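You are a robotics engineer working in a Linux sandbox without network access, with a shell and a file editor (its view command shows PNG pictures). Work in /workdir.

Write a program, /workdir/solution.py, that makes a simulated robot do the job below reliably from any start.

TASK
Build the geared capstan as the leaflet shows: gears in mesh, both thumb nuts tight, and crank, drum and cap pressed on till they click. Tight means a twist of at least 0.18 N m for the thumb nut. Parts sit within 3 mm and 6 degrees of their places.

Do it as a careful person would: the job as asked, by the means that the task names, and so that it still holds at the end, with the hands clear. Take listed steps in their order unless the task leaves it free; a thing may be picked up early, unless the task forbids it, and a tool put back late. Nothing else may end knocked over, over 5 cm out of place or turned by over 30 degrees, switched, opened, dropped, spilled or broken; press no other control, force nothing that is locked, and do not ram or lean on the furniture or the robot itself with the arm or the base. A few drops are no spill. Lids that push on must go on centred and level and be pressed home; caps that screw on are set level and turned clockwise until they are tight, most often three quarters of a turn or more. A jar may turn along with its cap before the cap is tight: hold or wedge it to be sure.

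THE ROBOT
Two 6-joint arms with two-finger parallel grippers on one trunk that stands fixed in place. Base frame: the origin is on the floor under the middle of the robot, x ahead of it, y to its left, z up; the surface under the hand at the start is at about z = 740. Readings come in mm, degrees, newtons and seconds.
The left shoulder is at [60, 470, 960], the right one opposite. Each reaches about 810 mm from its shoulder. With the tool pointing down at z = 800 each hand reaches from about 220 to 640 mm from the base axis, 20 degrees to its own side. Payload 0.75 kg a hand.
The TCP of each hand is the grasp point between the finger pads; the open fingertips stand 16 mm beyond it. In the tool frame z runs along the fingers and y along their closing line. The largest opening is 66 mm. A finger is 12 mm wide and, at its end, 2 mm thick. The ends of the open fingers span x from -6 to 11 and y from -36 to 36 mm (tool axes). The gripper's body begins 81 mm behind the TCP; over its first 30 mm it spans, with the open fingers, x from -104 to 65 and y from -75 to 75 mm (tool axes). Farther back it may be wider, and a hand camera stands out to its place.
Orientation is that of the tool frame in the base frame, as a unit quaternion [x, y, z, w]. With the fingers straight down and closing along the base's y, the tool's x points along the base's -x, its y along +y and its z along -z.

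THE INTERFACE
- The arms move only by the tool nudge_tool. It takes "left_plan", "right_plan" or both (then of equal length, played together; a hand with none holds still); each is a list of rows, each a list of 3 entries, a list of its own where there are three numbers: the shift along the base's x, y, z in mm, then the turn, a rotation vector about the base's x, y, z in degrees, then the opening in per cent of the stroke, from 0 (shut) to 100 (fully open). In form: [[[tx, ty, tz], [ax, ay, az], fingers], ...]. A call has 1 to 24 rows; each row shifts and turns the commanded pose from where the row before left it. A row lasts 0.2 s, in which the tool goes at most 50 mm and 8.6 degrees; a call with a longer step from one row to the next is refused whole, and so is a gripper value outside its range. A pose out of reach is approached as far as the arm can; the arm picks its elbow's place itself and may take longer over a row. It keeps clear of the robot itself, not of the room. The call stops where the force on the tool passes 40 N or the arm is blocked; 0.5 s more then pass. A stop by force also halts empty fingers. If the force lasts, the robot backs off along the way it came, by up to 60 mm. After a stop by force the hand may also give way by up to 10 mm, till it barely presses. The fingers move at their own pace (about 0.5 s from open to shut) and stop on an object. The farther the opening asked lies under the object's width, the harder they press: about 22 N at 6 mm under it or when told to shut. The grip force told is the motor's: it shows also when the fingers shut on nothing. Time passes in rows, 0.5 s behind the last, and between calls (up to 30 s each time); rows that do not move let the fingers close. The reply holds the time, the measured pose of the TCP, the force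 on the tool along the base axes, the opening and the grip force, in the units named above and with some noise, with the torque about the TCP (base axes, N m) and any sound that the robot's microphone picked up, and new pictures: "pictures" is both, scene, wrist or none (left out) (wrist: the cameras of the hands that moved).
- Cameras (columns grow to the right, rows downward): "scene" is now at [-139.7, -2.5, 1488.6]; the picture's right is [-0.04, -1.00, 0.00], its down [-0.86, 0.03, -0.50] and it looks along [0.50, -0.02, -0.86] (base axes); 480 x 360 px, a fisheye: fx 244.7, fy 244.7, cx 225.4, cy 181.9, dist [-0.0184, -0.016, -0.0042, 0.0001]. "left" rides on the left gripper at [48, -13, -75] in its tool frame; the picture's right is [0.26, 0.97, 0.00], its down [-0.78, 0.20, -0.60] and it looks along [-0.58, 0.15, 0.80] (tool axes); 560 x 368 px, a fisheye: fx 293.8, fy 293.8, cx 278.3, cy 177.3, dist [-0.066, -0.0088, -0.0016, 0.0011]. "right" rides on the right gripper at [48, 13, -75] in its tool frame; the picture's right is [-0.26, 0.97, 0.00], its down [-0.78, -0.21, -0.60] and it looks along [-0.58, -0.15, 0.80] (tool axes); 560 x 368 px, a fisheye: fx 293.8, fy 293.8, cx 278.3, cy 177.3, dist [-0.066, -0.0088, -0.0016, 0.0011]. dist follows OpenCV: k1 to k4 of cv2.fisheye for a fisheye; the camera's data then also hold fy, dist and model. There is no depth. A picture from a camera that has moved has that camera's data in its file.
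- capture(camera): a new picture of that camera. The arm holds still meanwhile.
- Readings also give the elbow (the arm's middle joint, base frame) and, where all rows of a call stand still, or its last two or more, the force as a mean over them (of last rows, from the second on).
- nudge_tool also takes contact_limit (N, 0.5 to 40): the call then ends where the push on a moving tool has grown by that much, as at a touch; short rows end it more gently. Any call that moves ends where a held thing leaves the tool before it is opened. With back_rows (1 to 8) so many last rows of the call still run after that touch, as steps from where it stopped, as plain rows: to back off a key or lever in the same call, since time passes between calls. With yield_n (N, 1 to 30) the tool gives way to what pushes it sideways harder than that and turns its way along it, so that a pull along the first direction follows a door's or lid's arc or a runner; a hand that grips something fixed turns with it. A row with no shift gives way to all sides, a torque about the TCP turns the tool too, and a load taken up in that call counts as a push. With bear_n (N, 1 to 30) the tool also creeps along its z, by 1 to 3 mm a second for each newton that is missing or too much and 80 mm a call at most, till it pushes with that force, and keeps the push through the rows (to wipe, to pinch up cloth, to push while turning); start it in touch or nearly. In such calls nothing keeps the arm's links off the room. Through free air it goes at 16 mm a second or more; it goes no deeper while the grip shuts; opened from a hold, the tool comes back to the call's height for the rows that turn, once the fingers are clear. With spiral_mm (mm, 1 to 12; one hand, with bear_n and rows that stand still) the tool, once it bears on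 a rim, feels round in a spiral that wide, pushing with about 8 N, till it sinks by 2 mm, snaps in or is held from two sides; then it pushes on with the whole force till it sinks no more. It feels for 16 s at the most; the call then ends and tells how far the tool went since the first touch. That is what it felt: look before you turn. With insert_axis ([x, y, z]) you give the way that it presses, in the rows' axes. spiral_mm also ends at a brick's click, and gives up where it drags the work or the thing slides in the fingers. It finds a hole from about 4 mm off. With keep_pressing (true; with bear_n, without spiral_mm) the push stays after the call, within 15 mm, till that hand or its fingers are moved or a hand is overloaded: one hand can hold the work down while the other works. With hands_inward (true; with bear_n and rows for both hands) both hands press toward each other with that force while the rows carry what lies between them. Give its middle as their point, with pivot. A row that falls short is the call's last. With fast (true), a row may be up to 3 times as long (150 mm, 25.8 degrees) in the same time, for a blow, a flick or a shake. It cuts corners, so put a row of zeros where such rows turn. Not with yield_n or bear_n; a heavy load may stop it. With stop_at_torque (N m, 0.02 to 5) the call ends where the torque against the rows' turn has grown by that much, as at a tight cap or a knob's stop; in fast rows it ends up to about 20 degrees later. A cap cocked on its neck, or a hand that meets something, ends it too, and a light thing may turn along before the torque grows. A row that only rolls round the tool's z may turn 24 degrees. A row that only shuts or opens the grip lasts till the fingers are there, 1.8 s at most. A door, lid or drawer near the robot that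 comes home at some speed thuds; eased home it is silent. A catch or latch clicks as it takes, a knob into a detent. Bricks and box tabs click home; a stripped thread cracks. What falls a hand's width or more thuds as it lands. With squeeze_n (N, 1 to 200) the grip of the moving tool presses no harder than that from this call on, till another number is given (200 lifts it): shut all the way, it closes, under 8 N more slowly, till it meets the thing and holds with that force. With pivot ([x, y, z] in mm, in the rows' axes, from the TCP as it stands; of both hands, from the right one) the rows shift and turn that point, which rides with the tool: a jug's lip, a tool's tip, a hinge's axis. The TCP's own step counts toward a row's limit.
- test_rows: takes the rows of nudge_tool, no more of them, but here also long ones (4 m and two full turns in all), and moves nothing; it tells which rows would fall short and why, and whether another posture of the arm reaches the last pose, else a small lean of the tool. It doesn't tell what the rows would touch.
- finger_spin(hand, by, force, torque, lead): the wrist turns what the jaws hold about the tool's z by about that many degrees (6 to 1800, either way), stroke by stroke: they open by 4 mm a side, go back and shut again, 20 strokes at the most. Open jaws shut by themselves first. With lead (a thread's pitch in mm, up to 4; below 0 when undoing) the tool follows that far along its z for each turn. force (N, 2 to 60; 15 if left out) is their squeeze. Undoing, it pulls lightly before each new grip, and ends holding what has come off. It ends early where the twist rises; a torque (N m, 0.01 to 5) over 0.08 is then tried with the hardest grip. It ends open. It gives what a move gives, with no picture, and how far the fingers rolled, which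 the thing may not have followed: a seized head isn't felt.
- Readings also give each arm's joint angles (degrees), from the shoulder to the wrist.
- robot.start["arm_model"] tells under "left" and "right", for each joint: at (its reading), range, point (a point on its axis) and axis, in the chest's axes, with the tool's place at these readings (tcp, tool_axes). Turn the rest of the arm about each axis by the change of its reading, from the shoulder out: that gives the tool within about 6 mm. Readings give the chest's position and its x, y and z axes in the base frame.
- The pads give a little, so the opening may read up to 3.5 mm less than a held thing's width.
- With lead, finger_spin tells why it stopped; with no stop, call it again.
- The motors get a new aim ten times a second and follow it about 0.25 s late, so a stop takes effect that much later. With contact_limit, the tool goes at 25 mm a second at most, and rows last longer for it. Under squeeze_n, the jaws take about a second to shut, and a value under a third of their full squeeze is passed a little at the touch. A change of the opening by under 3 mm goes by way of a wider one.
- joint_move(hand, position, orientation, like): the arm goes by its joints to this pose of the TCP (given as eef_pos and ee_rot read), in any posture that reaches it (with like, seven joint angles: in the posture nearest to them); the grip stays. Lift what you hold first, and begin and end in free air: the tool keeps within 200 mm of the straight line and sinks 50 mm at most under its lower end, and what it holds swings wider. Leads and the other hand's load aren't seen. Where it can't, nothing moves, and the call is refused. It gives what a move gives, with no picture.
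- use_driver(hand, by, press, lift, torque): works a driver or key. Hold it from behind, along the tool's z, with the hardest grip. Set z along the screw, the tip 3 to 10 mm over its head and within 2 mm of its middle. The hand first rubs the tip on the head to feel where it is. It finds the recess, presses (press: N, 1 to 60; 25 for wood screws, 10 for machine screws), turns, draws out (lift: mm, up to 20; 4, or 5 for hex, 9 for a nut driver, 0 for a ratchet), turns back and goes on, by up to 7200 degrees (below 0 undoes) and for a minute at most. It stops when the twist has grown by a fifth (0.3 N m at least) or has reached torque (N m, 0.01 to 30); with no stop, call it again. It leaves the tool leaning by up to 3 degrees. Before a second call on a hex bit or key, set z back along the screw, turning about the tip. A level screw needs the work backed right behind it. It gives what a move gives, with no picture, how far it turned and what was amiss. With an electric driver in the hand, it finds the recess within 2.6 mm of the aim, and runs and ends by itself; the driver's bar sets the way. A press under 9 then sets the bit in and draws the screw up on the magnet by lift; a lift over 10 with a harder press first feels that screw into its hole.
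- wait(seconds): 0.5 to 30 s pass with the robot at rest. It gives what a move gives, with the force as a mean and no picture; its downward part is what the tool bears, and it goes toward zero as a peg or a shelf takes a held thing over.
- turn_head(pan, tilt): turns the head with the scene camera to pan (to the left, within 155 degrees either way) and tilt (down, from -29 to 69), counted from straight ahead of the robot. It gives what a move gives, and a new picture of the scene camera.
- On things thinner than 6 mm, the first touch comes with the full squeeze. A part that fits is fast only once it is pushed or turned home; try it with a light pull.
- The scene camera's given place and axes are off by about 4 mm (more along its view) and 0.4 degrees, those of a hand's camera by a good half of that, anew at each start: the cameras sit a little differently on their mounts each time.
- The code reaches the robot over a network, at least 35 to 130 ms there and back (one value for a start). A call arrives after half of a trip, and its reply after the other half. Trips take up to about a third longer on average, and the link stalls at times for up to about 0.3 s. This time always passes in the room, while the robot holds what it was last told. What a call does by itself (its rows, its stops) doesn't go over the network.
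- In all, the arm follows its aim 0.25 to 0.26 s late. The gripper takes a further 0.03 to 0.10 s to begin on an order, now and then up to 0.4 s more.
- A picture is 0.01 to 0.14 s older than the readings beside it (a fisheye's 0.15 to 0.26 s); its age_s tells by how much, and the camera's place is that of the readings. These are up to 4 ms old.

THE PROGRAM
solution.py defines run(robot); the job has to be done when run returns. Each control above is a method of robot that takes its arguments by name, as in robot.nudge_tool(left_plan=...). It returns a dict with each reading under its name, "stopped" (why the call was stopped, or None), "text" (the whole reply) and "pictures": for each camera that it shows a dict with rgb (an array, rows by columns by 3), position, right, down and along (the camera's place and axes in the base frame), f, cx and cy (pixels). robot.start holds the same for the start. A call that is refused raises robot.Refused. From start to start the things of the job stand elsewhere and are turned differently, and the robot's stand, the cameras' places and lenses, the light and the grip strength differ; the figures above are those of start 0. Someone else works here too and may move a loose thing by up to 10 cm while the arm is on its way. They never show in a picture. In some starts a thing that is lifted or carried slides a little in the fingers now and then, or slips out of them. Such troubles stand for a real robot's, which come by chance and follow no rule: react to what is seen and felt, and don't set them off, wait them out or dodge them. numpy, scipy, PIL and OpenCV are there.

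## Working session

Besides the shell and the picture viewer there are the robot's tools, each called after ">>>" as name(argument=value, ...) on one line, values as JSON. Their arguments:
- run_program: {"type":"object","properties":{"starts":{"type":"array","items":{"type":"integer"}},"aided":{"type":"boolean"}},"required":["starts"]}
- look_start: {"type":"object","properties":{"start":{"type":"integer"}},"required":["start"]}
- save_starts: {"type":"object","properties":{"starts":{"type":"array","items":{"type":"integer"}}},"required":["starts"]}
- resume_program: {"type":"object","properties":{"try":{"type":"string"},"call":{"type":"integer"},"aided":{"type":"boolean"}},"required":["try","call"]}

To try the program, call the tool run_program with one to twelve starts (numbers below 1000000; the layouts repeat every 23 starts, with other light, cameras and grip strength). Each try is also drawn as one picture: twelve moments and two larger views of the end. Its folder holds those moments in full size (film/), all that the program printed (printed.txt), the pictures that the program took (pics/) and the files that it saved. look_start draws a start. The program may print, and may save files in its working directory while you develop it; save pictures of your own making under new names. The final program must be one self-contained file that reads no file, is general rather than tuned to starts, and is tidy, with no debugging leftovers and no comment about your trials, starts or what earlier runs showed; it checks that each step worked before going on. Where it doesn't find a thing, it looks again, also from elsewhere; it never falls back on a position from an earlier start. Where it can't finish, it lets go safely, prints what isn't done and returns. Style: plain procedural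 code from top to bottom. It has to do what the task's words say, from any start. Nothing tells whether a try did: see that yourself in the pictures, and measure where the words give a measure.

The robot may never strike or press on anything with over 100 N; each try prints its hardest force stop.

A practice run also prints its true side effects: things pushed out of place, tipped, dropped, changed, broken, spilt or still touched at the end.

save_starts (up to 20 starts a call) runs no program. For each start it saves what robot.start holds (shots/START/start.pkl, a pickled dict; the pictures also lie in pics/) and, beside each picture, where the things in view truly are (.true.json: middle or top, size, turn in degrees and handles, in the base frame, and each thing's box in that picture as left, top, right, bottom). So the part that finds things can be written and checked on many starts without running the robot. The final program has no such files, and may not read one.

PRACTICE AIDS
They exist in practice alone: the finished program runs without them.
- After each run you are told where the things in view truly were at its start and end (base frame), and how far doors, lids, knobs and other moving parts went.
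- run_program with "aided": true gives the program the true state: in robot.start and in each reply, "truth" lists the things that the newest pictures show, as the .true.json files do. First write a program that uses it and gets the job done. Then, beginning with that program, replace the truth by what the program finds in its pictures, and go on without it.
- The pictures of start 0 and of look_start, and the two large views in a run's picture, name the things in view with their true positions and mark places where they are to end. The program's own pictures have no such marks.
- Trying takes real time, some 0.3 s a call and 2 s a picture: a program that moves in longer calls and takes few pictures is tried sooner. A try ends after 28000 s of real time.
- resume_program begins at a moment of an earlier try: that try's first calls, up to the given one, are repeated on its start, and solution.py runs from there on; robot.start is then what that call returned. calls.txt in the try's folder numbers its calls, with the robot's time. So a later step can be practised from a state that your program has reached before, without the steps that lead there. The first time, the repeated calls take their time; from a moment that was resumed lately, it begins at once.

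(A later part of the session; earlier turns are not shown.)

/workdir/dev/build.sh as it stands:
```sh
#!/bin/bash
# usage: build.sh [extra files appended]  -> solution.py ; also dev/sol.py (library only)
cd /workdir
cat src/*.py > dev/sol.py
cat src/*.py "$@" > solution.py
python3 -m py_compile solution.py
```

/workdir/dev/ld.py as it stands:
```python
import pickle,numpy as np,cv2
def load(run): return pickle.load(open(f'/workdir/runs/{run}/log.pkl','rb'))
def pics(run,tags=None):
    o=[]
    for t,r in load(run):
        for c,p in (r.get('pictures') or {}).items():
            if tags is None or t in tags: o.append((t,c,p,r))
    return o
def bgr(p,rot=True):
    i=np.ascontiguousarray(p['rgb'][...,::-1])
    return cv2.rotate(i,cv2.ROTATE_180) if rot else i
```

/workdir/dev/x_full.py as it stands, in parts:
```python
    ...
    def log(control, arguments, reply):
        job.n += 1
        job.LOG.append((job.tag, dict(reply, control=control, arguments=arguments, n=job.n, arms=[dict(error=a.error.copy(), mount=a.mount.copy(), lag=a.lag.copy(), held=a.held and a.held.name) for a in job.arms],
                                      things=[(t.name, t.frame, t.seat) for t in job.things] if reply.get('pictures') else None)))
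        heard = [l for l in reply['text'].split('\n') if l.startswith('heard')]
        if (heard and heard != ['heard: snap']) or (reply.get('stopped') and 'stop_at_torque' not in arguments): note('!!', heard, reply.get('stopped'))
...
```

```bash
cd /workdir/dev; cat > q.py <<'E'
from ld import *
import sys
np.set_printoptions(precision=2, suppress=True, linewidth=200)
def show(run, a, b):
    for t, r in load(run):
        if a <= r['n'] <= b:
            nuts = [(tuple(x['centre']), x['yaw']) for x in r.get('truth') or [] if x['name'] in ('thumb nut', 'capstan bedplate')]
            ar = {k: (len(v) if k.endswith('plan') else v) for k, v in r['arguments'].items()}
            print(r['n'], r['clock'], r['control'], ar, 'j6', r['left_joint angles'][-1], 'w', r['left_width'], 'g', r['left_grip_force'], 'M', r['left_moment'], nuts, (r['stopped'] or '')[:30])
show('024_start24', 590, 632)
print()
show('025_start24', 619, 640)
E
python3 q.py | cut -c1-330; sed -n 612,630p ../runs/024_start24/calls.txt | cut -c1-200
```

```text
590 1080.9 nudge_tool {'left_plan': 2} j6 94.1 w 25.0 g 24.1 M [0.0, -0.11, -0.04] [((444.0, 222.0, 802.0), 5.0), ((414.0, 24.0, 803.0), 130.0), ((429.0, 123.0, 775.0), -99.0)] 
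591 1089.1 nudge_tool {'left_plan': 24, 'stop_at_torque': 0.17} j6 -90.1 w 25.0 g 24.5 M [0.37, 0.13, 0.1] [((444.0, 222.0, 802.0), 5.0), ((414.0, 24.0, 802.0), -55.0), ((429.0, 123.0, 775.0), -99.0)] 
592 1090.4 nudge_tool {'left_plan': 2} j6 -90.2 w 49.9 g 0.0 M [0.04, 0.09, 0.04] [((444.0, 222.0, 802.0), 5.0), ((414.0, 24.0, 802.0), -55.0), ((429.0, 123.0, 775.0), -99.0)] 
593 1092.6 nudge_tool {'left_plan': 8, 'fast': True} j6 93.8 w 49.9 g 0.0 M [0.08, 0.08, -0.08] [((444.0, 222.0, 802.0), 5.0), ((414.0, 24.0, 802.0), -55.0), ((429.0, 123.0, 775.0), -99.0)] 
594 1093.5 nudge_tool {'left_plan': 1, 'pictures': 'wrist'} j6 94.3 w 49.9 g 0.1 M [-0.14, 0.0, -0.09] [((444.0, 222.0, 802.0), 5.0), ((414.0, 24.0, 802.0), -55.0), ((429.0, 123.0, 775.0), -99.0)] 
595 1094.4 nudge_tool {'left_plan': 1} j6 94.3 w 49.9 g 0.0 M [-0.09, -0.04, 0.04] [((444.0, 222.0, 802.0), 5.0), ((414.0, 24.0, 802.0), -55.0), ((429.0, 123.0, 775.0), -99.0)] 
596 1095.6 nudge_tool {'left_plan': 2} j6 94.1 w 24.6 g 24.0 M [-0.25, -0.09, -0.07] [((444.0, 222.0, 802.0), 5.0), ((414.0, 24.0, 802.0), -55.0), ((429.0, 123.0, 775.0), -99.0)] 
597 1101.3 nudge_tool {'left_plan': 17, 'stop_at_torque': 0.14} j6 -13.1 w 24.6 g 23.9 M [0.08, 0.15, -0.29] [((444.0, 222.0, 802.0), 5.0), ((414.0, 24.0, 802.0), -165.0), ((429.0, 123.0, 775.0), -99.0)] stopped in row 16 (left hand):
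598 1102.8 nudge_tool {'left_plan': 2} j6 -12.7 w 50.6 g 0.0 M [0.06, 0.09, -0.06] [((444.0, 222.0, 802.0), 5.0), ((414.0, 24.0, 802.0), -164.0), ((429.0, 123.0, 775.0), -99.0)] 
599 1104.5 nudge_tool {'left_plan': 5, 'fast': True} j6 94.7 w 50.6 g 0.0 M [-0.08, -0.14, -0.09] [((444.0, 222.0, 802.0), 5.0), ((414.0, 24.0, 802.0), -164.0), ((429.0, 123.0, 775.0), -99.0)] 
600 1105.4 nudge_tool {'left_plan': 1, 'pictures': 'wrist'} j6 95.0 w 50.6 g 0.1 M [-0.05, -0.1, -0.1] [((444.0, 222.0, 802.0), 5.0), ((414.0, 24.0, 802.0), -164.0), ((429.0, 123.0, 775.0), -99.0)] 
601 1106.3 nudge_tool {'left_plan': 1} j6 95.2 w 50.6 g 0.0 M [-0.03, 0.1, -0.09] [((444.0, 222.0, 802.0), 5.0), ((414.0, 24.0, 802.0), -164.0), ((429.0, 123.0, 775.0), -99.0)] 
602 1107.1 nudge_tool {'left_plan': 1} j6 95.2 w 50.6 g 0.0 M [-0.05, -0.12, 0.06] [((444.0, 222.0, 802.0), 5.0), ((414.0, 24.0, 802.0), -164.0), ((429.0, 123.0, 775.0), -99.0)] 
603 1108.4 nudge_tool {'left_plan': 2} j6 95.2 w 25.0 g 24.5 M [-0.24, -0.2, 0.12] [((444.0, 222.0, 802.0), 5.0), ((414.0, 24.0, 802.0), -164.0), ((429.0, 123.0, 775.0), -99.0)] 
604 1110.5 nudge_tool {'left_plan': 4, 'stop_at_torque': 0.14} j6 72.9 w 24.6 g 24.0 M [0.09, 0.13, -0.2] [((444.0, 222.0, 802.0), 5.0), ((414.0, 24.0, 802.0), -167.0), ((429.0, 123.0, 775.0), -99.0)] stopped in row 4 (left hand): 
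605 1111.8 nudge_tool {'left_plan': 2} j6 73.2 w 50.6 g 0.1 M [0.1, 0.11, -0.08] [((444.0, 222.0, 802.0), 5.0), ((414.0, 24.0, 802.0), -167.0), ((429.0, 123.0, 775.0), -99.0)] 
606 1112.6 nudge_tool {'left_plan': 1, 'fast': True} j6 95.0 w 50.6 g 0.0 M [-0.07, -0.06, -0.05] [((444.0, 222.0, 802.0), 5.0), ((414.0, 24.0, 802.0), -167.0), ((429.0, 123.0, 775.0), -99.0)] 
607 1113.5 nudge_tool {'left_plan': 1, 'pictures': 'wrist'} j6 95.3 w 50.6 g 0.1 M [-0.12, -0.08, -0.07] [((444.0, 222.0, 802.0), 5.0), ((414.0, 24.0, 802.0), -167.0), ((429.0, 123.0, 775.0), -99.0)] 
608 1114.3 nudge_tool {'left_plan': 1} j6 95.3 w 50.6 g 0.1 M [0.08, 0.06, -0.08] [((444.0, 222.0, 802.0), 5.0), ((414.0, 24.0, 802.0), -167.0), ((429.0, 123.0, 775.0), -99.0)] 
609 1115.2 nudge_tool {'left_plan': 1} j6 95.3 w 50.6 g 0.1 M [0.14, -0.02, 0.0] [((444.0, 222.0, 802.0), 5.0), ((414.0, 24.0, 802.0), -167.0), ((429.0, 123.0, 775.0), -99.0)] 
610 1116.0 nudge_tool {'left_plan': 1} j6 95.3 w 50.6 g 0.1 M [0.07, 0.13, -0.06] [((444.0, 222.0, 802.0), 5.0), ((414.0, 24.0, 802.0), -167.0), ((429.0, 123.0, 775.0), -99.0)] 
611 1117.3 nudge_tool {'left_plan': 2} j6 95.3 w 25.0 g 24.1 M [0.05, -0.11, -0.04] [((444.0, 222.0, 802.0), 5.0), ((414.0, 24.0, 802.0), -167.0), ((429.0, 123.0, 775.0), -99.0)] 
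612 1118.5 nudge_tool {'left_plan': 3} j6 79.6 w 24.6 g 23.6 M [-0.2, -0.07, 0.2] [((444.0, 222.0, 802.0), 5.0), ((413.0, 24.0, 802.0), -167.0), ((429.0, 123.0, 775.0), -99.0)] 
613 1119.8 nudge_tool {'left_plan': 2} j6 79.2 w 49.6 g 0.1 M [-0.03, -0.13, 0.09] [((444.0, 222.0, 802.0), 5.0), ((413.0, 24.0, 802.0), -167.0), ((429.0, 123.0, 775.0), -99.0)] 
614 1120.6 nudge_tool {'left_plan': 1, 'fast': True} j6 94.9 w 49.6 g 0.1 M [0.11, 0.02, -0.13] [((444.0, 222.0, 802.0), 5.0), ((413.0, 24.0, 802.0), -167.0), ((429.0, 123.0, 775.0), -99.0)] 
615 1121.5 nudge_tool {'left_plan': 1, 'pictures': 'wrist'} j6 95.1 w 49.6 g 0.0 M [0.15, 0.06, -0.13] [((444.0, 222.0, 802.0), 5.0), ((413.0, 24.0, 802.0), -167.0), ((429.0, 123.0, 775.0), -99.0)] 
616 1122.3 nudge_tool {'left_plan': 1} j6 95.2 w 49.6 g 0.0 M [0.14, 0.02, -0.12] [((444.0, 222.0, 802.0), 5.0), ((413.0, 24.0, 802.0), -167.0), ((429.0, 123.0, 775.0), -99.0)] 
617 1123.6 nudge_tool {'left_plan': 2} j6 95.2 w 25.0 g 24.1 M [-0.05, -0.12, -0.03] [((444.0, 222.0, 802.0), 5.0), ((413.0, 24.0, 802.0), -167.0), ((429.0, 123.0, 775.0), -99.0)] 
618 1124.8 nudge_tool {'left_plan': 3} j6 79.7 w 24.6 g 24.1 M [-0.13, -0.08, 0.18] [((444.0, 222.0, 802.0), 5.0), ((413.0, 24.0, 802.0), -167.0), ((429.0, 123.0, 775.0), -99.0)] 
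619 1125.7 nudge_tool {'left_plan': 1} j6 79.5 w 24.6 g 24.5 M [-0.21, -0.13, 0.1] [((444.0, 222.0, 802.0), 5.0), ((413.0, 24.0, 802.0), -167.0), ((429.0, 123.0, 775.0), -99.0)] 
620 1126.7 nudge_tool {'left_plan': 2} j6 79.5 w 37.8 g 0.1 M [-0.01, 0.1, 0.06] [((444.0, 222.0, 802.0), 5.0), ((413.0, 24.0, 802.0), -167.0), ((429.0, 123.0, 775.0), -99.0)] 
621 1128.2 nudge_tool {'left_plan': 4} j6 79.4 w 37.8 g 0.0 M [-0.08, -0.09, 0.11] [((444.0, 222.0, 802.0), 5.0), ((413.0, 24.0, 802.0), -167.0), ((429.0, 123.0, 775.0), -99.0)] 
622 1129.0 nudge_tool {'left_plan': 1, 'pictures': 'wrist'} j6 79.4 w 37.8 g 0.1 M [-0.09, -0.06, 0.1] [((444.0, 222.0, 802.0), 5.0), ((413.0, 24.0, 802.0), -167.0), ((429.0, 123.0, 775.0), -99.0)] 
623 1134.4 nudge_tool {'left_plan': 23} j6 5.1 w 37.8 g 0.0 M [0.07, -0.12, 0.06] [((444.0, 222.0, 802.0), 5.0), ((413.0, 24.0, 802.0), -167.0)] 
624 1139.7 nudge_tool {'right_plan': 22} j6 5.1 w 37.8 g 0.1 M [0.02, -0.07, -0.01] [((444.0, 222.0, 802.0), 5.0), ((413.0, 24.0, 802.0), -167.0), ((429.0, 123.0, 775.0), -99.0)] 
625 1140.6 nudge_tool {'right_plan': 1, 'pictures': 'wrist'} j6 5.1 w 37.8 g 0.0 M [0.04, -0.06, 0.03] [((444.0, 222.0, 802.0), 5.0), ((413.0, 24.0, 802.0), -167.0), ((429.0, 123.0, 775.0), -99.0)] 
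626 1141.9 nudge_tool {'right_plan': 1} j6 5.1 w 37.8 g 0.1 M [0.06, -0.06, 0.06] [((444.0, 222.0, 802.0), 5.0), ((413.0, 24.0, 802.0), -167.0), ((429.0, 123.0, 775.0), -99.0)] 
627 1143.1 nudge_tool {'right_plan': 3} j6 5.1 w 37.8 g 0.0 M [0.04, -0.05, 0.01] [((444.0, 222.0, 802.0), 5.0), ((413.0, 24.0, 802.0), -167.0), ((429.0, 123.0, 775.0), -99.0)] 
628 1143.9 nudge_tool {'right_plan': 1, 'pictures': 'wrist'} j6 5.1 w 37.8 g 0.1 M [0.03, -0.03, 0.01] [((444.0, 222.0, 802.0), 5.0), ((413.0, 24.0, 802.0), -167.0), ((429.0, 123.0, 775.0), -99.0)] 
629 1145.9 nudge_tool {'right_plan': 2} j6 5.1 w 37.8 g 0.1 M [0.1, -0.07, 0.03] [((444.0, 222.0, 802.0), 5.0), ((413.0, 24.0, 802.0), -167.0), ((429.0, 123.0, 775.0), -99.0)] 
630 1147.4 nudge_tool {'right_plan': 4} j6 5.1 w 37.8 g 0.1 M [0.01, -0.05, 0.02] [((444.0, 222.0, 802.0), 5.0), ((413.0, 24.0, 802.0), -167.0), ((429.0, 123.0, 775.0), -99.0)] 
631 1150.7 nudge_tool {'right_plan': 12} j6 5.1 w 37.8 g 0.1 M [0.03, -0.04, 0.03] [((444.0, 222.0, 802.0), 5.0), ((413.0, 24.0, 802.0), -167.0), ((429.0, 123.0, 775.0), -99.0)] 
632 1151.5 nudge_tool {'right_plan': 1, 'pictures': 'wrist'} j6 5.1 w 37.8 g 0.0 M [0.02, -0.05, 0.03] [((444.0, 222.0, 802.0), 5.0), ((413.0, 24.0, 802.0), -167.0), ((429.0, 123.0, 775.0), -99.0)] 

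619 1124.3 nudge_tool {'left_plan': 2} j6 60.2 w 49.6 g 0.1 M [-0.01, 0.11, 0.12] [((442.0, 222.0, 802.0), 5.0), ((409.0, 25.0, 802.0), 129.0), ((425.0, 123.0, 775.0), -99.0)] 
620 1125.3 nudge_tool {'left_plan': 2, 'fast': True} j6 92.4 w 49.6 g 0.1 M [-0.05, -0.17, -0.09] [((442.0, 222.0, 802.0), 5.0), ((409.0, 25.0, 802.0), 129.0), ((425.0, 123.0, 775.0), -99.0)] 
621 1126.2 nudge_tool {'left_plan': 1, 'pictures': 'wrist'} j6 92.7 w 49.6 g 0.0 M [-0.03, -0.11, -0.15] [((442.0, 222.0, 802.0), 5.0), ((409.0, 25.0, 802.0), 129.0), ((425.0, 123.0, 775.0), -99.0)] 
622 1127.1 nudge_tool {'left_plan': 1} j6 93.5 w 49.6 g 0.1 M [0.01, 0.05, -0.1] [((442.0, 222.0, 802.0), 5.0), ((409.0, 25.0, 802.0), 129.0), ((425.0, 123.0, 775.0), -99.0)] 
623 1127.9 nudge_tool {'left_plan': 1} j6 93.7 w 49.6 g 0.0 M [-0.07, -0.08, -0.12] [((442.0, 222.0, 802.0), 5.0), ((409.0, 25.0, 802.0), 129.0), ((425.0, 123.0, 775.0), -99.0)] 
624 1128.8 nudge_tool {'left_plan': 1} j6 93.8 w 49.6 g 0.1 M [0.01, -0.05, 0.0] [((442.0, 222.0, 802.0), 5.0), ((409.0, 25.0, 802.0), 129.0), ((425.0, 123.0, 775.0), -99.0)] 
625 1129.6 nudge_tool {'left_plan': 1} j6 93.8 w 49.6 g 0.1 M [-0.03, -0.09, -0.04] [((442.0, 222.0, 802.0), 5.0), ((409.0, 25.0, 802.0), 129.0), ((425.0, 123.0, 775.0), -99.0)] 
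626 1130.4 nudge_tool {'left_plan': 1} j6 93.9 w 49.6 g 0.1 M [0.0, 0.09, -0.07] [((442.0, 222.0, 802.0), 5.0), ((409.0, 25.0, 802.0), 129.0), ((425.0, 123.0, 775.0), -99.0)] 
627 1131.7 nudge_tool {'left_plan': 2} j6 94.0 w 24.6 g 23.5 M [0.29, 0.16, 0.06] [((441.0, 221.0, 802.0), 5.0), ((410.0, 24.0, 802.0), 129.0), ((426.0, 122.0, 775.0), -99.0)] 
628 1134.0 nudge_tool {'left_plan': 4, 'stop_at_torque': 0.16} j6 70.3 w 24.3 g 23.6 M [0.04, 0.17, -0.06] [((441.0, 221.0, 802.0), 5.0), ((410.0, 24.0, 802.0), 129.0), ((426.0, 122.0, 775.0), -99.0)] stopped in row 4 (left hand): 
629 1135.2 nudge_tool {'left_plan': 2} j6 70.6 w 50.6 g 0.0 M [0.06, 0.12, -0.05] [((441.0, 221.0, 802.0), 5.0), ((410.0, 24.0, 802.0), 129.0), ((426.0, 122.0, 775.0), -99.0)] 
630 1136.2 nudge_tool {'left_plan': 2, 'fast': True} j6 94.9 w 50.6 g 0.0 M [0.17, 0.01, -0.09] [((441.0, 221.0, 802.0), 5.0), ((410.0, 24.0, 802.0), 129.0), ((426.0, 122.0, 775.0), -99.0)] 
631 1137.1 nudge_tool {'left_plan': 1, 'pictures': 'wrist'} j6 95.1 w 50.6 g 0.0 M [0.12, 0.03, -0.11] [((441.0, 221.0, 802.0), 5.0), ((410.0, 24.0, 802.0), 129.0), ((426.0, 122.0, 775.0), -99.0)] 
632 1138.0 nudge_tool {'left_plan': 1} j6 95.1 w 50.6 g 0.0 M [-0.19, -0.05, -0.03] [((441.0, 221.0, 802.0), 5.0), ((410.0, 24.0, 802.0), 129.0), ((426.0, 122.0, 775.0), -99.0)] 
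633 1138.8 nudge_tool {'left_plan': 1} j6 95.1 w 50.6 g 0.0 M [0.12, 0.01, 0.02] [((441.0, 221.0, 802.0), 5.0), ((410.0, 24.0, 802.0), 129.0), ((426.0, 122.0, 775.0), -99.0)] 
634 1139.7 nudge_tool {'left_plan': 1} j6 95.1 w 50.6 g 0.1 M [-0.05, -0.06, -0.06] [((441.0, 221.0, 802.0), 5.0), ((410.0, 24.0, 802.0), 129.0), ((426.0, 122.0, 775.0), -99.0)] 
635 1140.9 nudge_tool {'left_plan': 2} j6 95.1 w 24.6 g 23.7 M [-0.22, -0.25, -0.08] [((441.0, 221.0, 802.0), 5.0), ((410.0, 24.0, 802.0), 129.0), ((426.0, 123.0, 775.0), -99.0)] 
636 1142.0 nudge_tool {'left_plan': 4, 'stop_at_torque': 0.18} j6 92.7 w 25.0 g 24.0 M [-0.05, -0.02, -0.23] [((441.0, 221.0, 802.0), 5.0), ((410.0, 24.0, 802.0), 129.0), ((426.0, 123.0, 775.0), -99.0)] stopped in row 3 (left hand): 
637 1143.2 nudge_tool {'left_plan': 2} j6 93.0 w 49.9 g 0.0 M [0.08, 0.13, -0.11] [((441.0, 221.0, 802.0), 5.0), ((410.0, 24.0, 802.0), 129.0), ((426.0, 123.0, 775.0), -99.0)] 
638 1144.2 nudge_tool {'left_plan': 1, 'fast': True} j6 95.4 w 49.9 g 0.1 M [-0.08, -0.12, -0.09] [((441.0, 221.0, 802.0), 5.0), ((410.0, 24.0, 802.0), 129.0), ((426.0, 123.0, 775.0), -99.0)] 
639 1145.0 nudge_tool {'left_plan': 1, 'pictures': 'wrist'} j6 95.5 w 49.9 g 0.1 M [-0.04, -0.07, -0.07] [((441.0, 221.0, 802.0), 5.0), ((410.0, 24.0, 802.0), 129.0), ((426.0, 123.0, 775.0), -99.0)] 
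640 1145.9 nudge_tool {'left_plan': 1} j6 95.5 w 49.9 g 0.0 M [-0.03, -0.13, 0.08] [((441.0, 221.0, 802.0), 5.0), ((410.0, 24.0, 802.0), 129.0), ((426.0, 123.0, 775.0), -99.0)] 
612 1118.5 s nudge_tool
613 1119.8 s nudge_tool
614 1120.6 s nudge_tool
615 1121.5 s nudge_tool
616 1122.3 s nudge_tool
617 1123.6 s nudge_tool
618 1124.8 s nudge_tool
619 1125.7 s nudge_tool
620 1126.7 s nudge_tool
621 1128.2 s nudge_tool
622 1129.0 s nudge_tool
623 1134.4 s nudge_tool
624 1139.7 s nudge_tool
625 1140.6 s nudge_tool
626 1141.9 s nudge_tool
627 1143.1 s nudge_tool
628 1143.9 s nudge_tool
629 1145.9 s nudge_tool
630 1147.4 s nudge_tool
```

```bash
cd /workdir/dev; cat > q.py <<'E'
from ld import *
import glob, os
for d in sorted(glob.glob('/workdir/runs/*')):
    if os.path.exists(d + '/log.pkl'):
        try: L = load(os.path.basename(d))
        except Exception as e: continue
        g = {}
        for item in L:
            r = item[1] if isinstance(item, tuple) else item
            if not isinstance(r, dict): continue
            for s in ('left', 'right'):
                if r.get(s + '_grip_force', 0) > 5: g.setdefault(s, []).append(r[s + '_grip_force'])
        if g: print(os.path.basename(d), {s: (np.median(v), np.max(v), len(v)) for s, v in g.items()})
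E
python3 q.py; ls ../runs/024_start24 | head -30; du -sh ../runs; df -h /workdir | tail -1
```

```text
005_start9 {'left': (np.float64(23.55), np.float64(23.6), 2)}
006_start10 {'left': (np.float64(21.85), np.float64(22.1), 2), 'right': (np.float64(22.05), np.float64(22.3), 2)}
006_start13 {'left': (np.float64(25.85), np.float64(26.1), 2), 'right': (np.float64(25.3), np.float64(25.5), 2)}
006_start8 {'left': (np.float64(25.7), np.float64(25.9), 2), 'right': (np.float64(25.85), np.float64(26.2), 2)}
007_start9 {'left': (np.float64(30.2), np.float64(30.4), 9)}
012_start0 {'left': (np.float64(22.0), np.float64(22.7), 57)}
013_start0 {'left': (np.float64(22.1), np.float64(22.4), 34)}
014_start0 {'left': (np.float64(22.1), np.float64(22.4), 14)}
015_start0 {'left': (np.float64(22.0), np.float64(22.8), 141)}
016_start0 {'left': (np.float64(21.9), np.float64(22.5), 33)}
017_start0 {'left': (np.float64(22.0), np.float64(23.1), 162), 'right': (np.float64(22.0), np.float64(22.8), 33)}
018_start0 {'left': (np.float64(22.05), np.float64(22.6), 32)}
019_start0 {'left': (np.float64(21.5), np.float64(23.1), 39)}
020_start0 {'left': (np.float64(22.0), np.float64(22.8), 42)}
021_start0 {'left': (np.float64(22.0), np.float64(22.8), 67)}
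023_start24 {'left': (np.float64(24.0), np.float64(25.0), 224), 'right': (np.float64(24.0), np.float64(24.6), 29)}
023_start26 {'left': (np.float64(32.9), np.float64(33.6), 172), 'right': (np.float64(32.9), np.float64(33.2), 8)}
023_start29 {'left': (np.float64(33.0), np.float64(33.8), 283), 'right': (np.float64(33.1), np.float64(33.6), 35)}
023_start34 {'left': (np.float64(25.0), np.float64(26.0), 272), 'right': (np.float64(25.0), np.float64(25.6), 41)}
024_start24 {'right': (np.float64(24.0), np.float64(24.6), 29), 'left': (np.float64(23.9), np.float64(24.7), 118)}
025_start24 {'left': (np.float64(24.0), np.float64(24.6), 31)}
calls.txt
end.pkl
film
film.png
log.pkl
notes.txt
pics
printed.txt
solution.py
state_329.pkl
state_470.pkl
state_622.pkl
state_654.pkl
state_694.pkl
4.5G	../runs
/dev/vda        252G  6.0G   76G   8% /
```

```bash
cd /workdir; dev/build.sh dev/x_common.py dev/x_full.py
```

```text
(no output)
```

>>> run_program(starts=[26,121,136,126], aided=true)

```text
start 26: the program ran to its end; ended at 1486 s after 859 calls; force stops 0; side effects: none; picture: runs/026_start26/film.png
truly, at the start (base frame, mm): drive pinion middle [492.0, 438.0, 766.0], turned -52.0 degrees; double gear middle [561.0, 343.0, 750.0], turned -131.0 degrees; double gear middle [550.0, 38.0, 750.0], turned 50.0 degrees; output gear middle [515.0, -72.0, 755.0], turned 159.0 degrees; short spacer middle [537.0, 186.0, 745.0], turned -104.0 degrees; long spacer middle [440.0, 410.0, 751.0], turned -56.0 degrees; bridge pillar middle [408.0, 351.0, 757.0], turned -139.0 degrees; bridge pillar middle [306.0, 317.0, 757.0], turned -72.0 degrees; bridge bar middle [326.0, 91.0, 744.0], turned 98.0 degrees; thumb nut middle [320.0, -110.0, 747.0], turned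 -163.0 degrees; thumb nut middle [255.0, 147.0, 747.0], turned 4.0 degrees; hand crank middle [567.0, -214.0, 754.0], turned -72.0 degrees; capstan drum middle [363.0, -284.0, 763.0], turned 4.0 degrees; drum cap middle [423.0, -83.0, 748.0], turned 76.0 degrees; capstan bedplate middle [445.0, 100.0, 775.0], turned -90.0 degrees; launch motor middle [271.0, -360.0, 750.0], turned -96.0 degrees
truly, at the end (base frame, mm): double gear middle [426.0, 145.0, 762.0], turned 109.0 degrees; double gear middle [420.0, 109.0, 773.0], turned -52.0 degrees; output gear middle [414.0, 74.0, 789.0], turned 54.0 degrees; bridge pillar middle [406.0, 29.0, 769.0], turned 126.0 degrees; bridge bar middle [423.0, 128.0, 790.0], turned 80.0 degrees; thumb nut middle [406.0, 29.0, 802.0], turned 43.0 degrees; thumb nut middle [441.0, 226.0, 802.0], turned -6.0 degrees; hand crank middle [432.0, 180.0, 812.0], turned -102.0 degrees; capstan drum middle [414.0, 74.0, 820.0], turned -147.0 degrees; drum cap middle [414.0, 74.0, 844.0], turned 10.0 degrees; steering servo middle [265.0, -450.0, 753.0], turned -82.0 degrees; launch motor middle [271.0, -360.0, 750.0], turned -96.0 degrees; trim weight middle [345.0, -465.0, 748.0], turned -95.0 degrees; launch battery middle [345.0, -370.0, 750.0], turned -86.0 degrees; deck bollard middle [440.0, -450.0, 750.0], turned -90.0 degrees; deck bollard middle [440.0, -370.0, 750.0], turned -90.0 degrees
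Setback: the output gear is not where it was.
Setback: the thumb nut has slipped out of the fingers.
Setback: the fingers have missed the thumb nut.
built

start 121: the program ran to its end; ended at 1285 s after 764 calls; force stops 0; side effects: none; picture: runs/026_start121/film.png
truly, at the start (base frame, mm): double gear middle [387.0, 557.0, 750.0], turned 18.0 degrees; double gear middle [674.0, 244.0, 750.0], turned 24.0 degrees; output gear middle [586.0, -147.0, 755.0], turned 128.0 degrees; short spacer middle [594.0, 564.0, 745.0], turned 12.0 degrees; long spacer middle [614.0, 383.0, 751.0], turned -173.0 degrees; bridge pillar middle [473.0, 307.0, 757.0], turned -90.0 degrees; bridge pillar middle [710.0, 331.0, 757.0], turned -18.0 degrees; bridge bar middle [413.0, 228.0, 744.0], turned 92.0 degrees; thumb nut middle [425.0, -202.0, 747.0], turned -110.0 degrees; thumb nut middle [589.0, -30.0, 747.0], turned 77.0 degrees; hand crank middle [647.0, 51.0, 754.0], turned 4.0 degrees; capstan drum middle [453.0, -29.0, 763.0], turned 129.0 degrees; drum cap middle [654.0, -54.0, 748.0], turned -131.0 degrees; capstan bedplate middle [545.0, 200.0, 775.0], turned -90.0 degrees; launch motor middle [370.0, -261.0, 750.0], turned -96.0 degrees; launch battery middle [445.0, -270.0, 750.0], turned -86.0 degrees
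truly, at the end (base frame, mm): double gear middle [527.0, 234.0, 762.0], turned -150.0 degrees; double gear middle [521.0, 199.0, 773.0], turned -78.0 degrees; output gear middle [514.0, 163.0, 789.0], turned 55.0 degrees; long spacer middle [514.0, 163.0, 763.0], turned 31.0 degrees; bridge pillar middle [506.0, 118.0, 769.0], turned -141.0 degrees; bridge bar middle [523.0, 217.0, 790.0], turned -100.0 degrees; thumb nut middle [506.0, 118.0, 802.0], turned 76.0 degrees; thumb nut middle [542.0, 315.0, 802.0], turned -13.0 degrees; hand crank middle [534.0, 270.0, 812.0], turned -117.0 degrees; capstan drum middle [514.0, 163.0, 820.0], turned 0.0 degrees; drum cap middle [514.0, 163.0, 844.0], turned -148.0 degrees; steering servo middle [365.0, -350.0, 753.0], turned -82.0 degrees; main deck middle [395.0, -535.0, 758.0], turned -88.0 degrees; trim weight middle [445.0, -365.0, 748.0], turned -95.0 degrees; launch motor middle [370.0, -261.0, 750.0], turned -96.0 degrees; launch battery middle [445.0, -270.0, 750.0], turned -86.0 degrees
built

start 136: the program ran to its end; ended at 1318 s after 730 calls; force stops 0; side effects: none; picture: runs/026_start136/film.png
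truly, at the start (base frame, mm): drive pinion middle [439.0, 416.0, 766.0], turned -139.0 degrees; double gear middle [638.0, 293.0, 750.0], turned -97.0 degrees; double gear middle [634.0, -34.0, 750.0], turned -173.0 degrees; output gear middle [313.0, -73.0, 755.0], turned 151.0 degrees; short spacer middle [408.0, 3.0, 745.0], turned 122.0 degrees; long spacer middle [350.0, 156.0, 751.0], turned 2.0 degrees; bridge pillar middle [303.0, 281.0, 757.0], turned 81.0 degrees; bridge bar middle [399.0, 184.0, 744.0], turned 91.0 degrees; thumb nut middle [632.0, -253.0, 747.0], turned 5.0 degrees; thumb nut middle [593.0, -153.0, 747.0], turned 82.0 degrees; hand crank middle [499.0, -98.0, 754.0], turned -46.0 degrees; capstan drum middle [400.0, -189.0, 763.0], turned -67.0 degrees; drum cap middle [365.0, 2.0, 748.0], turned 59.0 degrees; launch hull middle [510.0, -670.0, 788.0], turned -90.0 degrees; main deck middle [345.0, -585.0, 758.0], turned -88.0 degrees; capstan bedplate middle [495.0, 150.0, 775.0], turned -90.0 degrees
truly, at the end (base frame, mm): double gear middle [490.0, 206.0, 762.0], turned 152.0 degrees; double gear middle [485.0, 170.0, 773.0], turned -164.0 degrees; output gear middle [480.0, 134.0, 789.0], turned 72.0 degrees; long spacer middle [480.0, 134.0, 763.0], turned -86.0 degrees; bridge pillar middle [475.0, 89.0, 769.0], turned -151.0 degrees; bridge bar middle [487.0, 189.0, 790.0], turned 83.0 degrees; thumb nut middle [475.0, 89.0, 802.0], turned -61.0 degrees; thumb nut middle [500.0, 287.0, 802.0], turned 11.0 degrees; hand crank middle [494.0, 242.0, 812.0], turned -92.0 degrees; capstan drum middle [480.0, 134.0, 820.0], turned -115.0 degrees; drum cap middle [480.0, 134.0, 844.0], turned -18.0 degrees; steering servo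 middle [315.0, -400.0, 753.0], turned -82.0 degrees; launch motor middle [320.0, -311.0, 750.0], turned -96.0 degrees; trim weight middle [395.0, -415.0, 748.0], turned -95.0 degrees; main deck middle [345.0, -585.0, 758.0], turned -88.0 degrees; launch battery middle [395.0, -320.0, 750.0], turned -86.0 degrees
built

start 126: the program ran to its end; ended at 633 s after 418 calls; force stops 1, the hardest at 40 N; side effects: none; picture: runs/026_start126/film.png
truly, at the start (base frame, mm): drive pinion middle [551.0, 285.0, 766.0], turned -87.0 degrees; double gear middle [643.0, 286.0, 750.0], turned 70.0 degrees; double gear middle [613.0, 25.0, 750.0], turned 27.0 degrees; output gear middle [562.0, -154.0, 755.0], turned 154.0 degrees; short spacer middle [456.0, 447.0, 745.0], turned -138.0 degrees; long spacer middle [319.0, 327.0, 751.0], turned 18.0 degrees; bridge pillar middle [395.0, 141.0, 757.0], turned -171.0 degrees; bridge pillar middle [300.0, 402.0, 757.0], turned -149.0 degrees; bridge bar middle [330.0, 95.0, 744.0], turned -96.0 degrees; thumb nut middle [498.0, -66.0, 747.0], turned 51.0 degrees; thumb nut middle [350.0, -166.0, 747.0], turned -90.0 degrees; hand crank middle [431.0, -272.0, 754.0], turned -180.0 degrees; capstan drum middle [403.0, -184.0, 763.0], turned -114.0 degrees; drum cap middle [393.0, 21.0, 748.0], turned 46.0 degrees; capstan bedplate middle [495.0, 100.0, 775.0], turned -90.0 degrees; launch motor middle [321.0, -360.0, 750.0], turned -96.0 degrees
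truly, at the end (base frame, mm): drive pinion middle [531.0, 176.0, 778.0], turned 142.0 degrees; double gear middle [513.0, 144.0, 762.0], turned -39.0 degrees; double gear middle [495.0, 331.0, 750.0], turned 10.0 degrees; output gear middle [562.0, -154.0, 755.0], turned 154.0 degrees; bridge pillar middle [395.0, 141.0, 757.0], turned -171.0 degrees; bridge bar middle [330.0, 95.0, 744.0], turned -96.0 degrees; thumb nut middle [350.0, -166.0, 747.0], turned -90.0 degrees; hand crank middle [431.0, -272.0, 754.0], turned -180.0 degrees; capstan drum middle [403.0, -184.0, 763.0], turned -114.0 degrees; drum cap middle [379.0, 27.0, 748.0], turned 53.0 degrees; steering servo middle [315.0, -450.0, 753.0], turned -82.0 degrees; launch motor middle [321.0, -360.0, 750.0], turned -96.0 degrees; trim weight middle [395.0, -465.0, 748.0], turned -95.0 degrees; launch battery middle [395.0, -370.0, 750.0], turned -86.0 degrees; main deck middle [345.0, -635.0, 758.0], turned -88.0 degrees; deck bollard middle [490.0, -450.0, 750.0], turned -90.0 degrees
Setback: the fingers did not close on the yellow gear.
Setback: the yellow gear does not find its pin.
Setback: the fingers did not close on the yellow gear.
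Setback: the yellow gear does not find its pin.
Setback: the yellow gear does not find its pin.
Setback: the left arm was stopped: stopped in row 4 (left hand): the force on the tool passed its limit at 40 N (the readings are from after the stop); the commanded pose is now the measured one.
Setback: the yellow gear is not where it was.
yellow gear the yellow gear is not where it was
```

```bash
cd /workdir; awk '/===== yellow/,0' runs/026_start126/notes.txt | cut -c1-215 | grep -v "^\[[0-9]*\] seek" | head -90
```

```text
[192] ===== yellow gear 357.2
[192] checkpoint
[194] hover yellow gear 0.58 0.55 [-1.03 -1.75 -0.05]
[201] at grasp yellow gear 0.57 0.52 [-0.5  -0.25  0.14] [ 0.26 -1.03 -0.25 -0.16 -0.03 -0.19]
[202] width 25.7
[205] held yellow gear 0.7 [-0.2  -0.22  0.14  0.68  0.34  0.05]
[207] set down yellow gear [569.68 322.62 740.32] 1.88 1.5
[212] hover yellow gear 0.61 0.6 [-13.59   4.91  -1.42]
[214] hover yellow gear 0.67 0.66 [-1.11  0.97 -0.73]
[221] at grasp yellow gear 0.52 0.51 [ 3.02 -2.02 -1.15] [ 0.99  0.67 10.37  4.39 -2.79  0.54]
[227] at grasp yellow gear 0.49 0.48 [ 0.22 -0.23 -0.13] [-1.11  1.    7.03  4.47 -2.55  0.2 ]
[228] width 0.0
[228] SETBACK the fingers did not close on the yellow gear
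[232] view plate 0.78 [-11.57   8.54  -1.22   1.51   2.43   0.37]
[234] hover yellow gear 0.66 0.65 [-3.41 11.8  -0.1 ]
[236] hover yellow gear 0.63 0.61 [-0.92  0.02 -0.37]
[243] at grasp yellow gear 0.5 0.49 [ 3.11 -2.46 -1.17] [ 0.33 -0.86 13.    4.62 -2.85  0.38]
[249] at grasp yellow gear 0.51 0.5 [ 0.22  0.2  -0.34] [-2.27  1.71  5.13  4.86 -2.01  0.37]
[250] width 25.6
[254] held yellow gear 0.66 [ 0.15  0.16  1.02 -0.8   1.71  0.85]
[254] plate 0.83 368.5 [ 0.48  3.1  -2.52  0.4   0.19 -0.08]
[272] SETBACK the yellow gear does not find its pin
[275] held yellow gear 0.63 [-0.03  0.04  0.19 -0.07  0.06  0.14]
[277] set down yellow gear [541.35 317.47 737.56] 0.76 1.5
[282] view plate 0.68 [-0.02 -3.56 -2.63 -0.08  0.73 -0.33]
[284] hover yellow gear 0.66 0.65 [-4.26  1.83 -0.67]
[291] at grasp yellow gear 0.49 0.49 [ 2.52 -1.81 -0.86] [ 2.38  0.57 11.76  4.5  -2.56  1.22]
[297] at grasp yellow gear 0.57 0.55 [ 0.19 -0.23 -0.22] [ 1.79  0.37  8.31  4.5  -2.66  0.63]
[298] width 0.0
[298] SETBACK the fingers did not close on the yellow gear
[302] view plate 0.76 [-0.72  0.49 -2.46  1.46  2.2   0.28]
[304] hover yellow gear 0.64 0.64 [-2.97 10.58 -0.05]
[306] hover yellow gear 0.65 0.64 [-0.88 -0.16 -0.42]
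[313] at grasp yellow gear 0.5 0.49 [ 3.15 -2.35 -1.12] [ 0.63  0.57 11.85  4.38 -2.75  0.27]
[319] at grasp yellow gear 0.53 0.51 [ 0.45 -0.14 -0.26] [-4.4   4.04  4.77  4.83 -1.55  0.15]
[320] width 25.0
[323] held yellow gear 0.66 [-0.43  0.55  0.9  -1.08  1.59  0.76]
[323] plate 0.72 424.41 [-1.25  0.14 -1.51  0.14  0.22 -0.14]
[341] SETBACK the yellow gear does not find its pin
[344] held yellow gear 0.65 [ 0.01  0.03  0.07 -0.12  0.3   0.03]
[346] set down yellow gear [529.68 318.1  738.85] 0.29 1.5
[351] view plate 0.74 [ 1.52  0.02 -1.27  1.41  2.04  0.18]
[353] hover yellow gear 0.64 0.63 [-4.5   2.7  -0.52]
[360] at grasp yellow gear 0.53 0.53 [ 2.55 -1.56 -1.16] [ 2.73  0.64 10.82  4.51 -2.33 -0.08]
[366] at grasp yellow gear 0.53 0.52 [ 0.48 -0.2  -0.37] [ 2.07  1.16  5.74  4.37 -2.72 -0.1 ]
[367] width 25.6
[370] held yellow gear 0.62 [ 0.68  0.25  0.64 -1.1   1.96 -1.17]
[370] plate 0.74 375.46 [ 0.17  2.36 -2.42  0.38  0.26 -0.1 ]
[388] SETBACK the yellow gear does not find its pin
[390] held yellow gear 0.64 [ 0.26  0.08 -0.65 -0.66 -0.49 -0.26]
[395] set down yellow gear [511.57 332.92 755.09] 31.46 5
[400] view plate 0.23 [-13.08  44.21   7.52   5.27  -2.42  -5.27]
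[403] scene 0.8305805 [495. 140.] -24.0
[404] !! [] stopped in row 4 (left hand): the force on the tool passed its limit at 40 N (the readings are from after the stop); the commanded pose is now the measured one
[404] SETBACK the left arm was stopped: stopped in row 4 (left hand): the force on the tool passed its limit at 40 N (the readings are from after the stop); the commanded pose is now the measured one
[407] view plate 0.0 [0. 0. 0. 0. 0. 0.]
[410] scene 0.78047067 [505. 135.] -30.0
[412] view plate 0.54 [-3.07 10.25 -7.18  0.57  1.49  1.71]
[414] hover yellow gear 0.2 0.03 [-17.25   4.04  -0.17]
[414] SETBACK the yellow gear is not where it was
[414] TROUBLE the yellow gear is not where it was
```

```bash
cd /workdir; cat dev/show.py dev/mont.py dev/moved.py; sed -n 1,200p dev/dv.py
```

```text
import numpy as np, cv2
from sol import *
from mont import mont
def overlay(view, items, box=None, sc=2, gamma=1):
    """items: list of (thing or (points,vectors,frame), colour)"""
    im=np.clip(255*(view.image[...,::-1]/255)**gamma,0,255).astype(np.uint8).copy()
    im[view.blind]=(im[view.blind]*0.8+np.array([0,0,25])).astype(np.uint8)
    im=cv2.resize(im,None,fx=sc,fy=sc,interpolation=cv2.INTER_CUBIC)
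    for it,col in items:
        if isinstance(it,tuple): p,v,f=it
        else: p,v=outline(view,it); f=it.frame
        for u in project(view,carry(f,p)):
            if np.all(np.abs(u)<2000): cv2.circle(im,tuple(np.round(((u+.5)*sc-.5)*16).astype(int)),10,col,-1,cv2.LINE_AA,4)
    if box is not None:
        c,h=box; c=np.round(np.array(c)*sc).astype(int); h=int(h*sc)
        im=cv2.copyMakeBorder(im,h,h,h,h,0); c=np.clip(c,0,[im.shape[1]-2*h,im.shape[0]-2*h]); im=im[c[1]:c[1]+2*h,c[0]:c[0]+2*h]
    return cv2.rotate(im,cv2.ROTATE_180)
import sys,cv2,numpy as np
def mont(imgs,cols,scale=1,out='/workdir/dev/v.png',labels=None):
    ims=[]
    for k,i in enumerate(imgs):
        if isinstance(i,str): i=cv2.imread(i)
        i=cv2.resize(i,None,fx=scale,fy=scale,interpolation=cv2.INTER_CUBIC if scale>1 else cv2.INTER_AREA)
        if labels: cv2.putText(i,str(labels[k]),(4,14),0,0.45,(0,255,255),1,cv2.LINE_AA)
        ims.append(i)
    H=max(i.shape[0] for i in ims); W=max(i.shape[1] for i in ims)
    rows=(len(ims)+cols-1)//cols
    o=np.zeros((rows*H,cols*W,3),np.uint8)
    for k,i in enumerate(ims): o[k//cols*H:k//cols*H+i.shape[0],k%cols*W:k%cols*W+i.shape[1]]=i
    cv2.imwrite(out,o)
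import sys
from ld import *
COUNT={'thumb nut':2,'bridge pillar':2,'double gear':2,'deck bollard':4}
def scan(run):
    L=load(run); last={}; print(run)
    for t,r in L:
        tcps=[np.array(r[a+'_eef_pos']) for a in('left','right') if a+'_eef_pos' in r]
        T=r.get('truth') or []
        for name in {x['name'] for x in T}:
            now=[(np.array(x['centre']),x['tilt']) for x in T if x['name']==name]
            known=last.setdefault(name,[])
            for c,tilt in now:
                near=min(np.linalg.norm(c-p) for p in tcps)
                k=min(known,key=lambda k:np.linalg.norm(k['c']-c)) if known else None
                d=np.linalg.norm(k['c']-c) if k else 1e9
                if d>6 and len(known)<COUNT.get(name,1): known.append(dict(c=c,n=r['n'],near=near)); continue
                if d>6:
                    free=[q for q in known if all(np.linalg.norm(q['c']-e)>6 for e,_ in now)] or known
                    k=min(free,key=lambda q:np.linalg.norm(q['c']-c)-1000*(q['near']<50))
                    if k['near']>50 and (near>50): print('  ',k['n'],'->',r['n'],t,name,k['c'],c,round(np.linalg.norm(k['c']-c)),'tilt',tilt,'hand',round(k['near']),round(near))
                k.update(c=c,n=r['n'],near=near)
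for run in sys.argv[1:]: scan(run)
from show import *; from ld import *
import pickle,time
np.set_printoptions(precision=2,suppress=True,linewidth=170)
ST=pickle.load(open('/workdir/shots/8/start.pkl','rb'))
KIND={'drive pinion':'pinion','double gear':'blue gear','output gear':'output gear','short spacer':'short spacer','long spacer':'long spacer','bridge pillar':'pillar','bridge bar':'bridge bar','thumb nut':'thumb nut','hand crank':'crank','capstan drum':'drum','drum cap':'cap','capstan bedplate':'bedplate'}
def end(run): return pickle.load(open(f'/workdir/runs/{run}/end.pkl','rb'))
def views(run,test=lambda t:True,final=True):
    E=end(run) if final else None; out=[]
    for t,c,p,r in pics(run):
        if c=='scene' or not test(t): continue
        arm=new_arm(c,ST); a=(E['arms'] if final else r['arms'])[c=='right']; arm.error=a['error']; arm.mount=a['mount']; read_arm(arm,r)
        v=hand_view(arm,p); v.tag=t; v.reply=r; v.rgb=p['rgb']; out.append(v)
    return out
```

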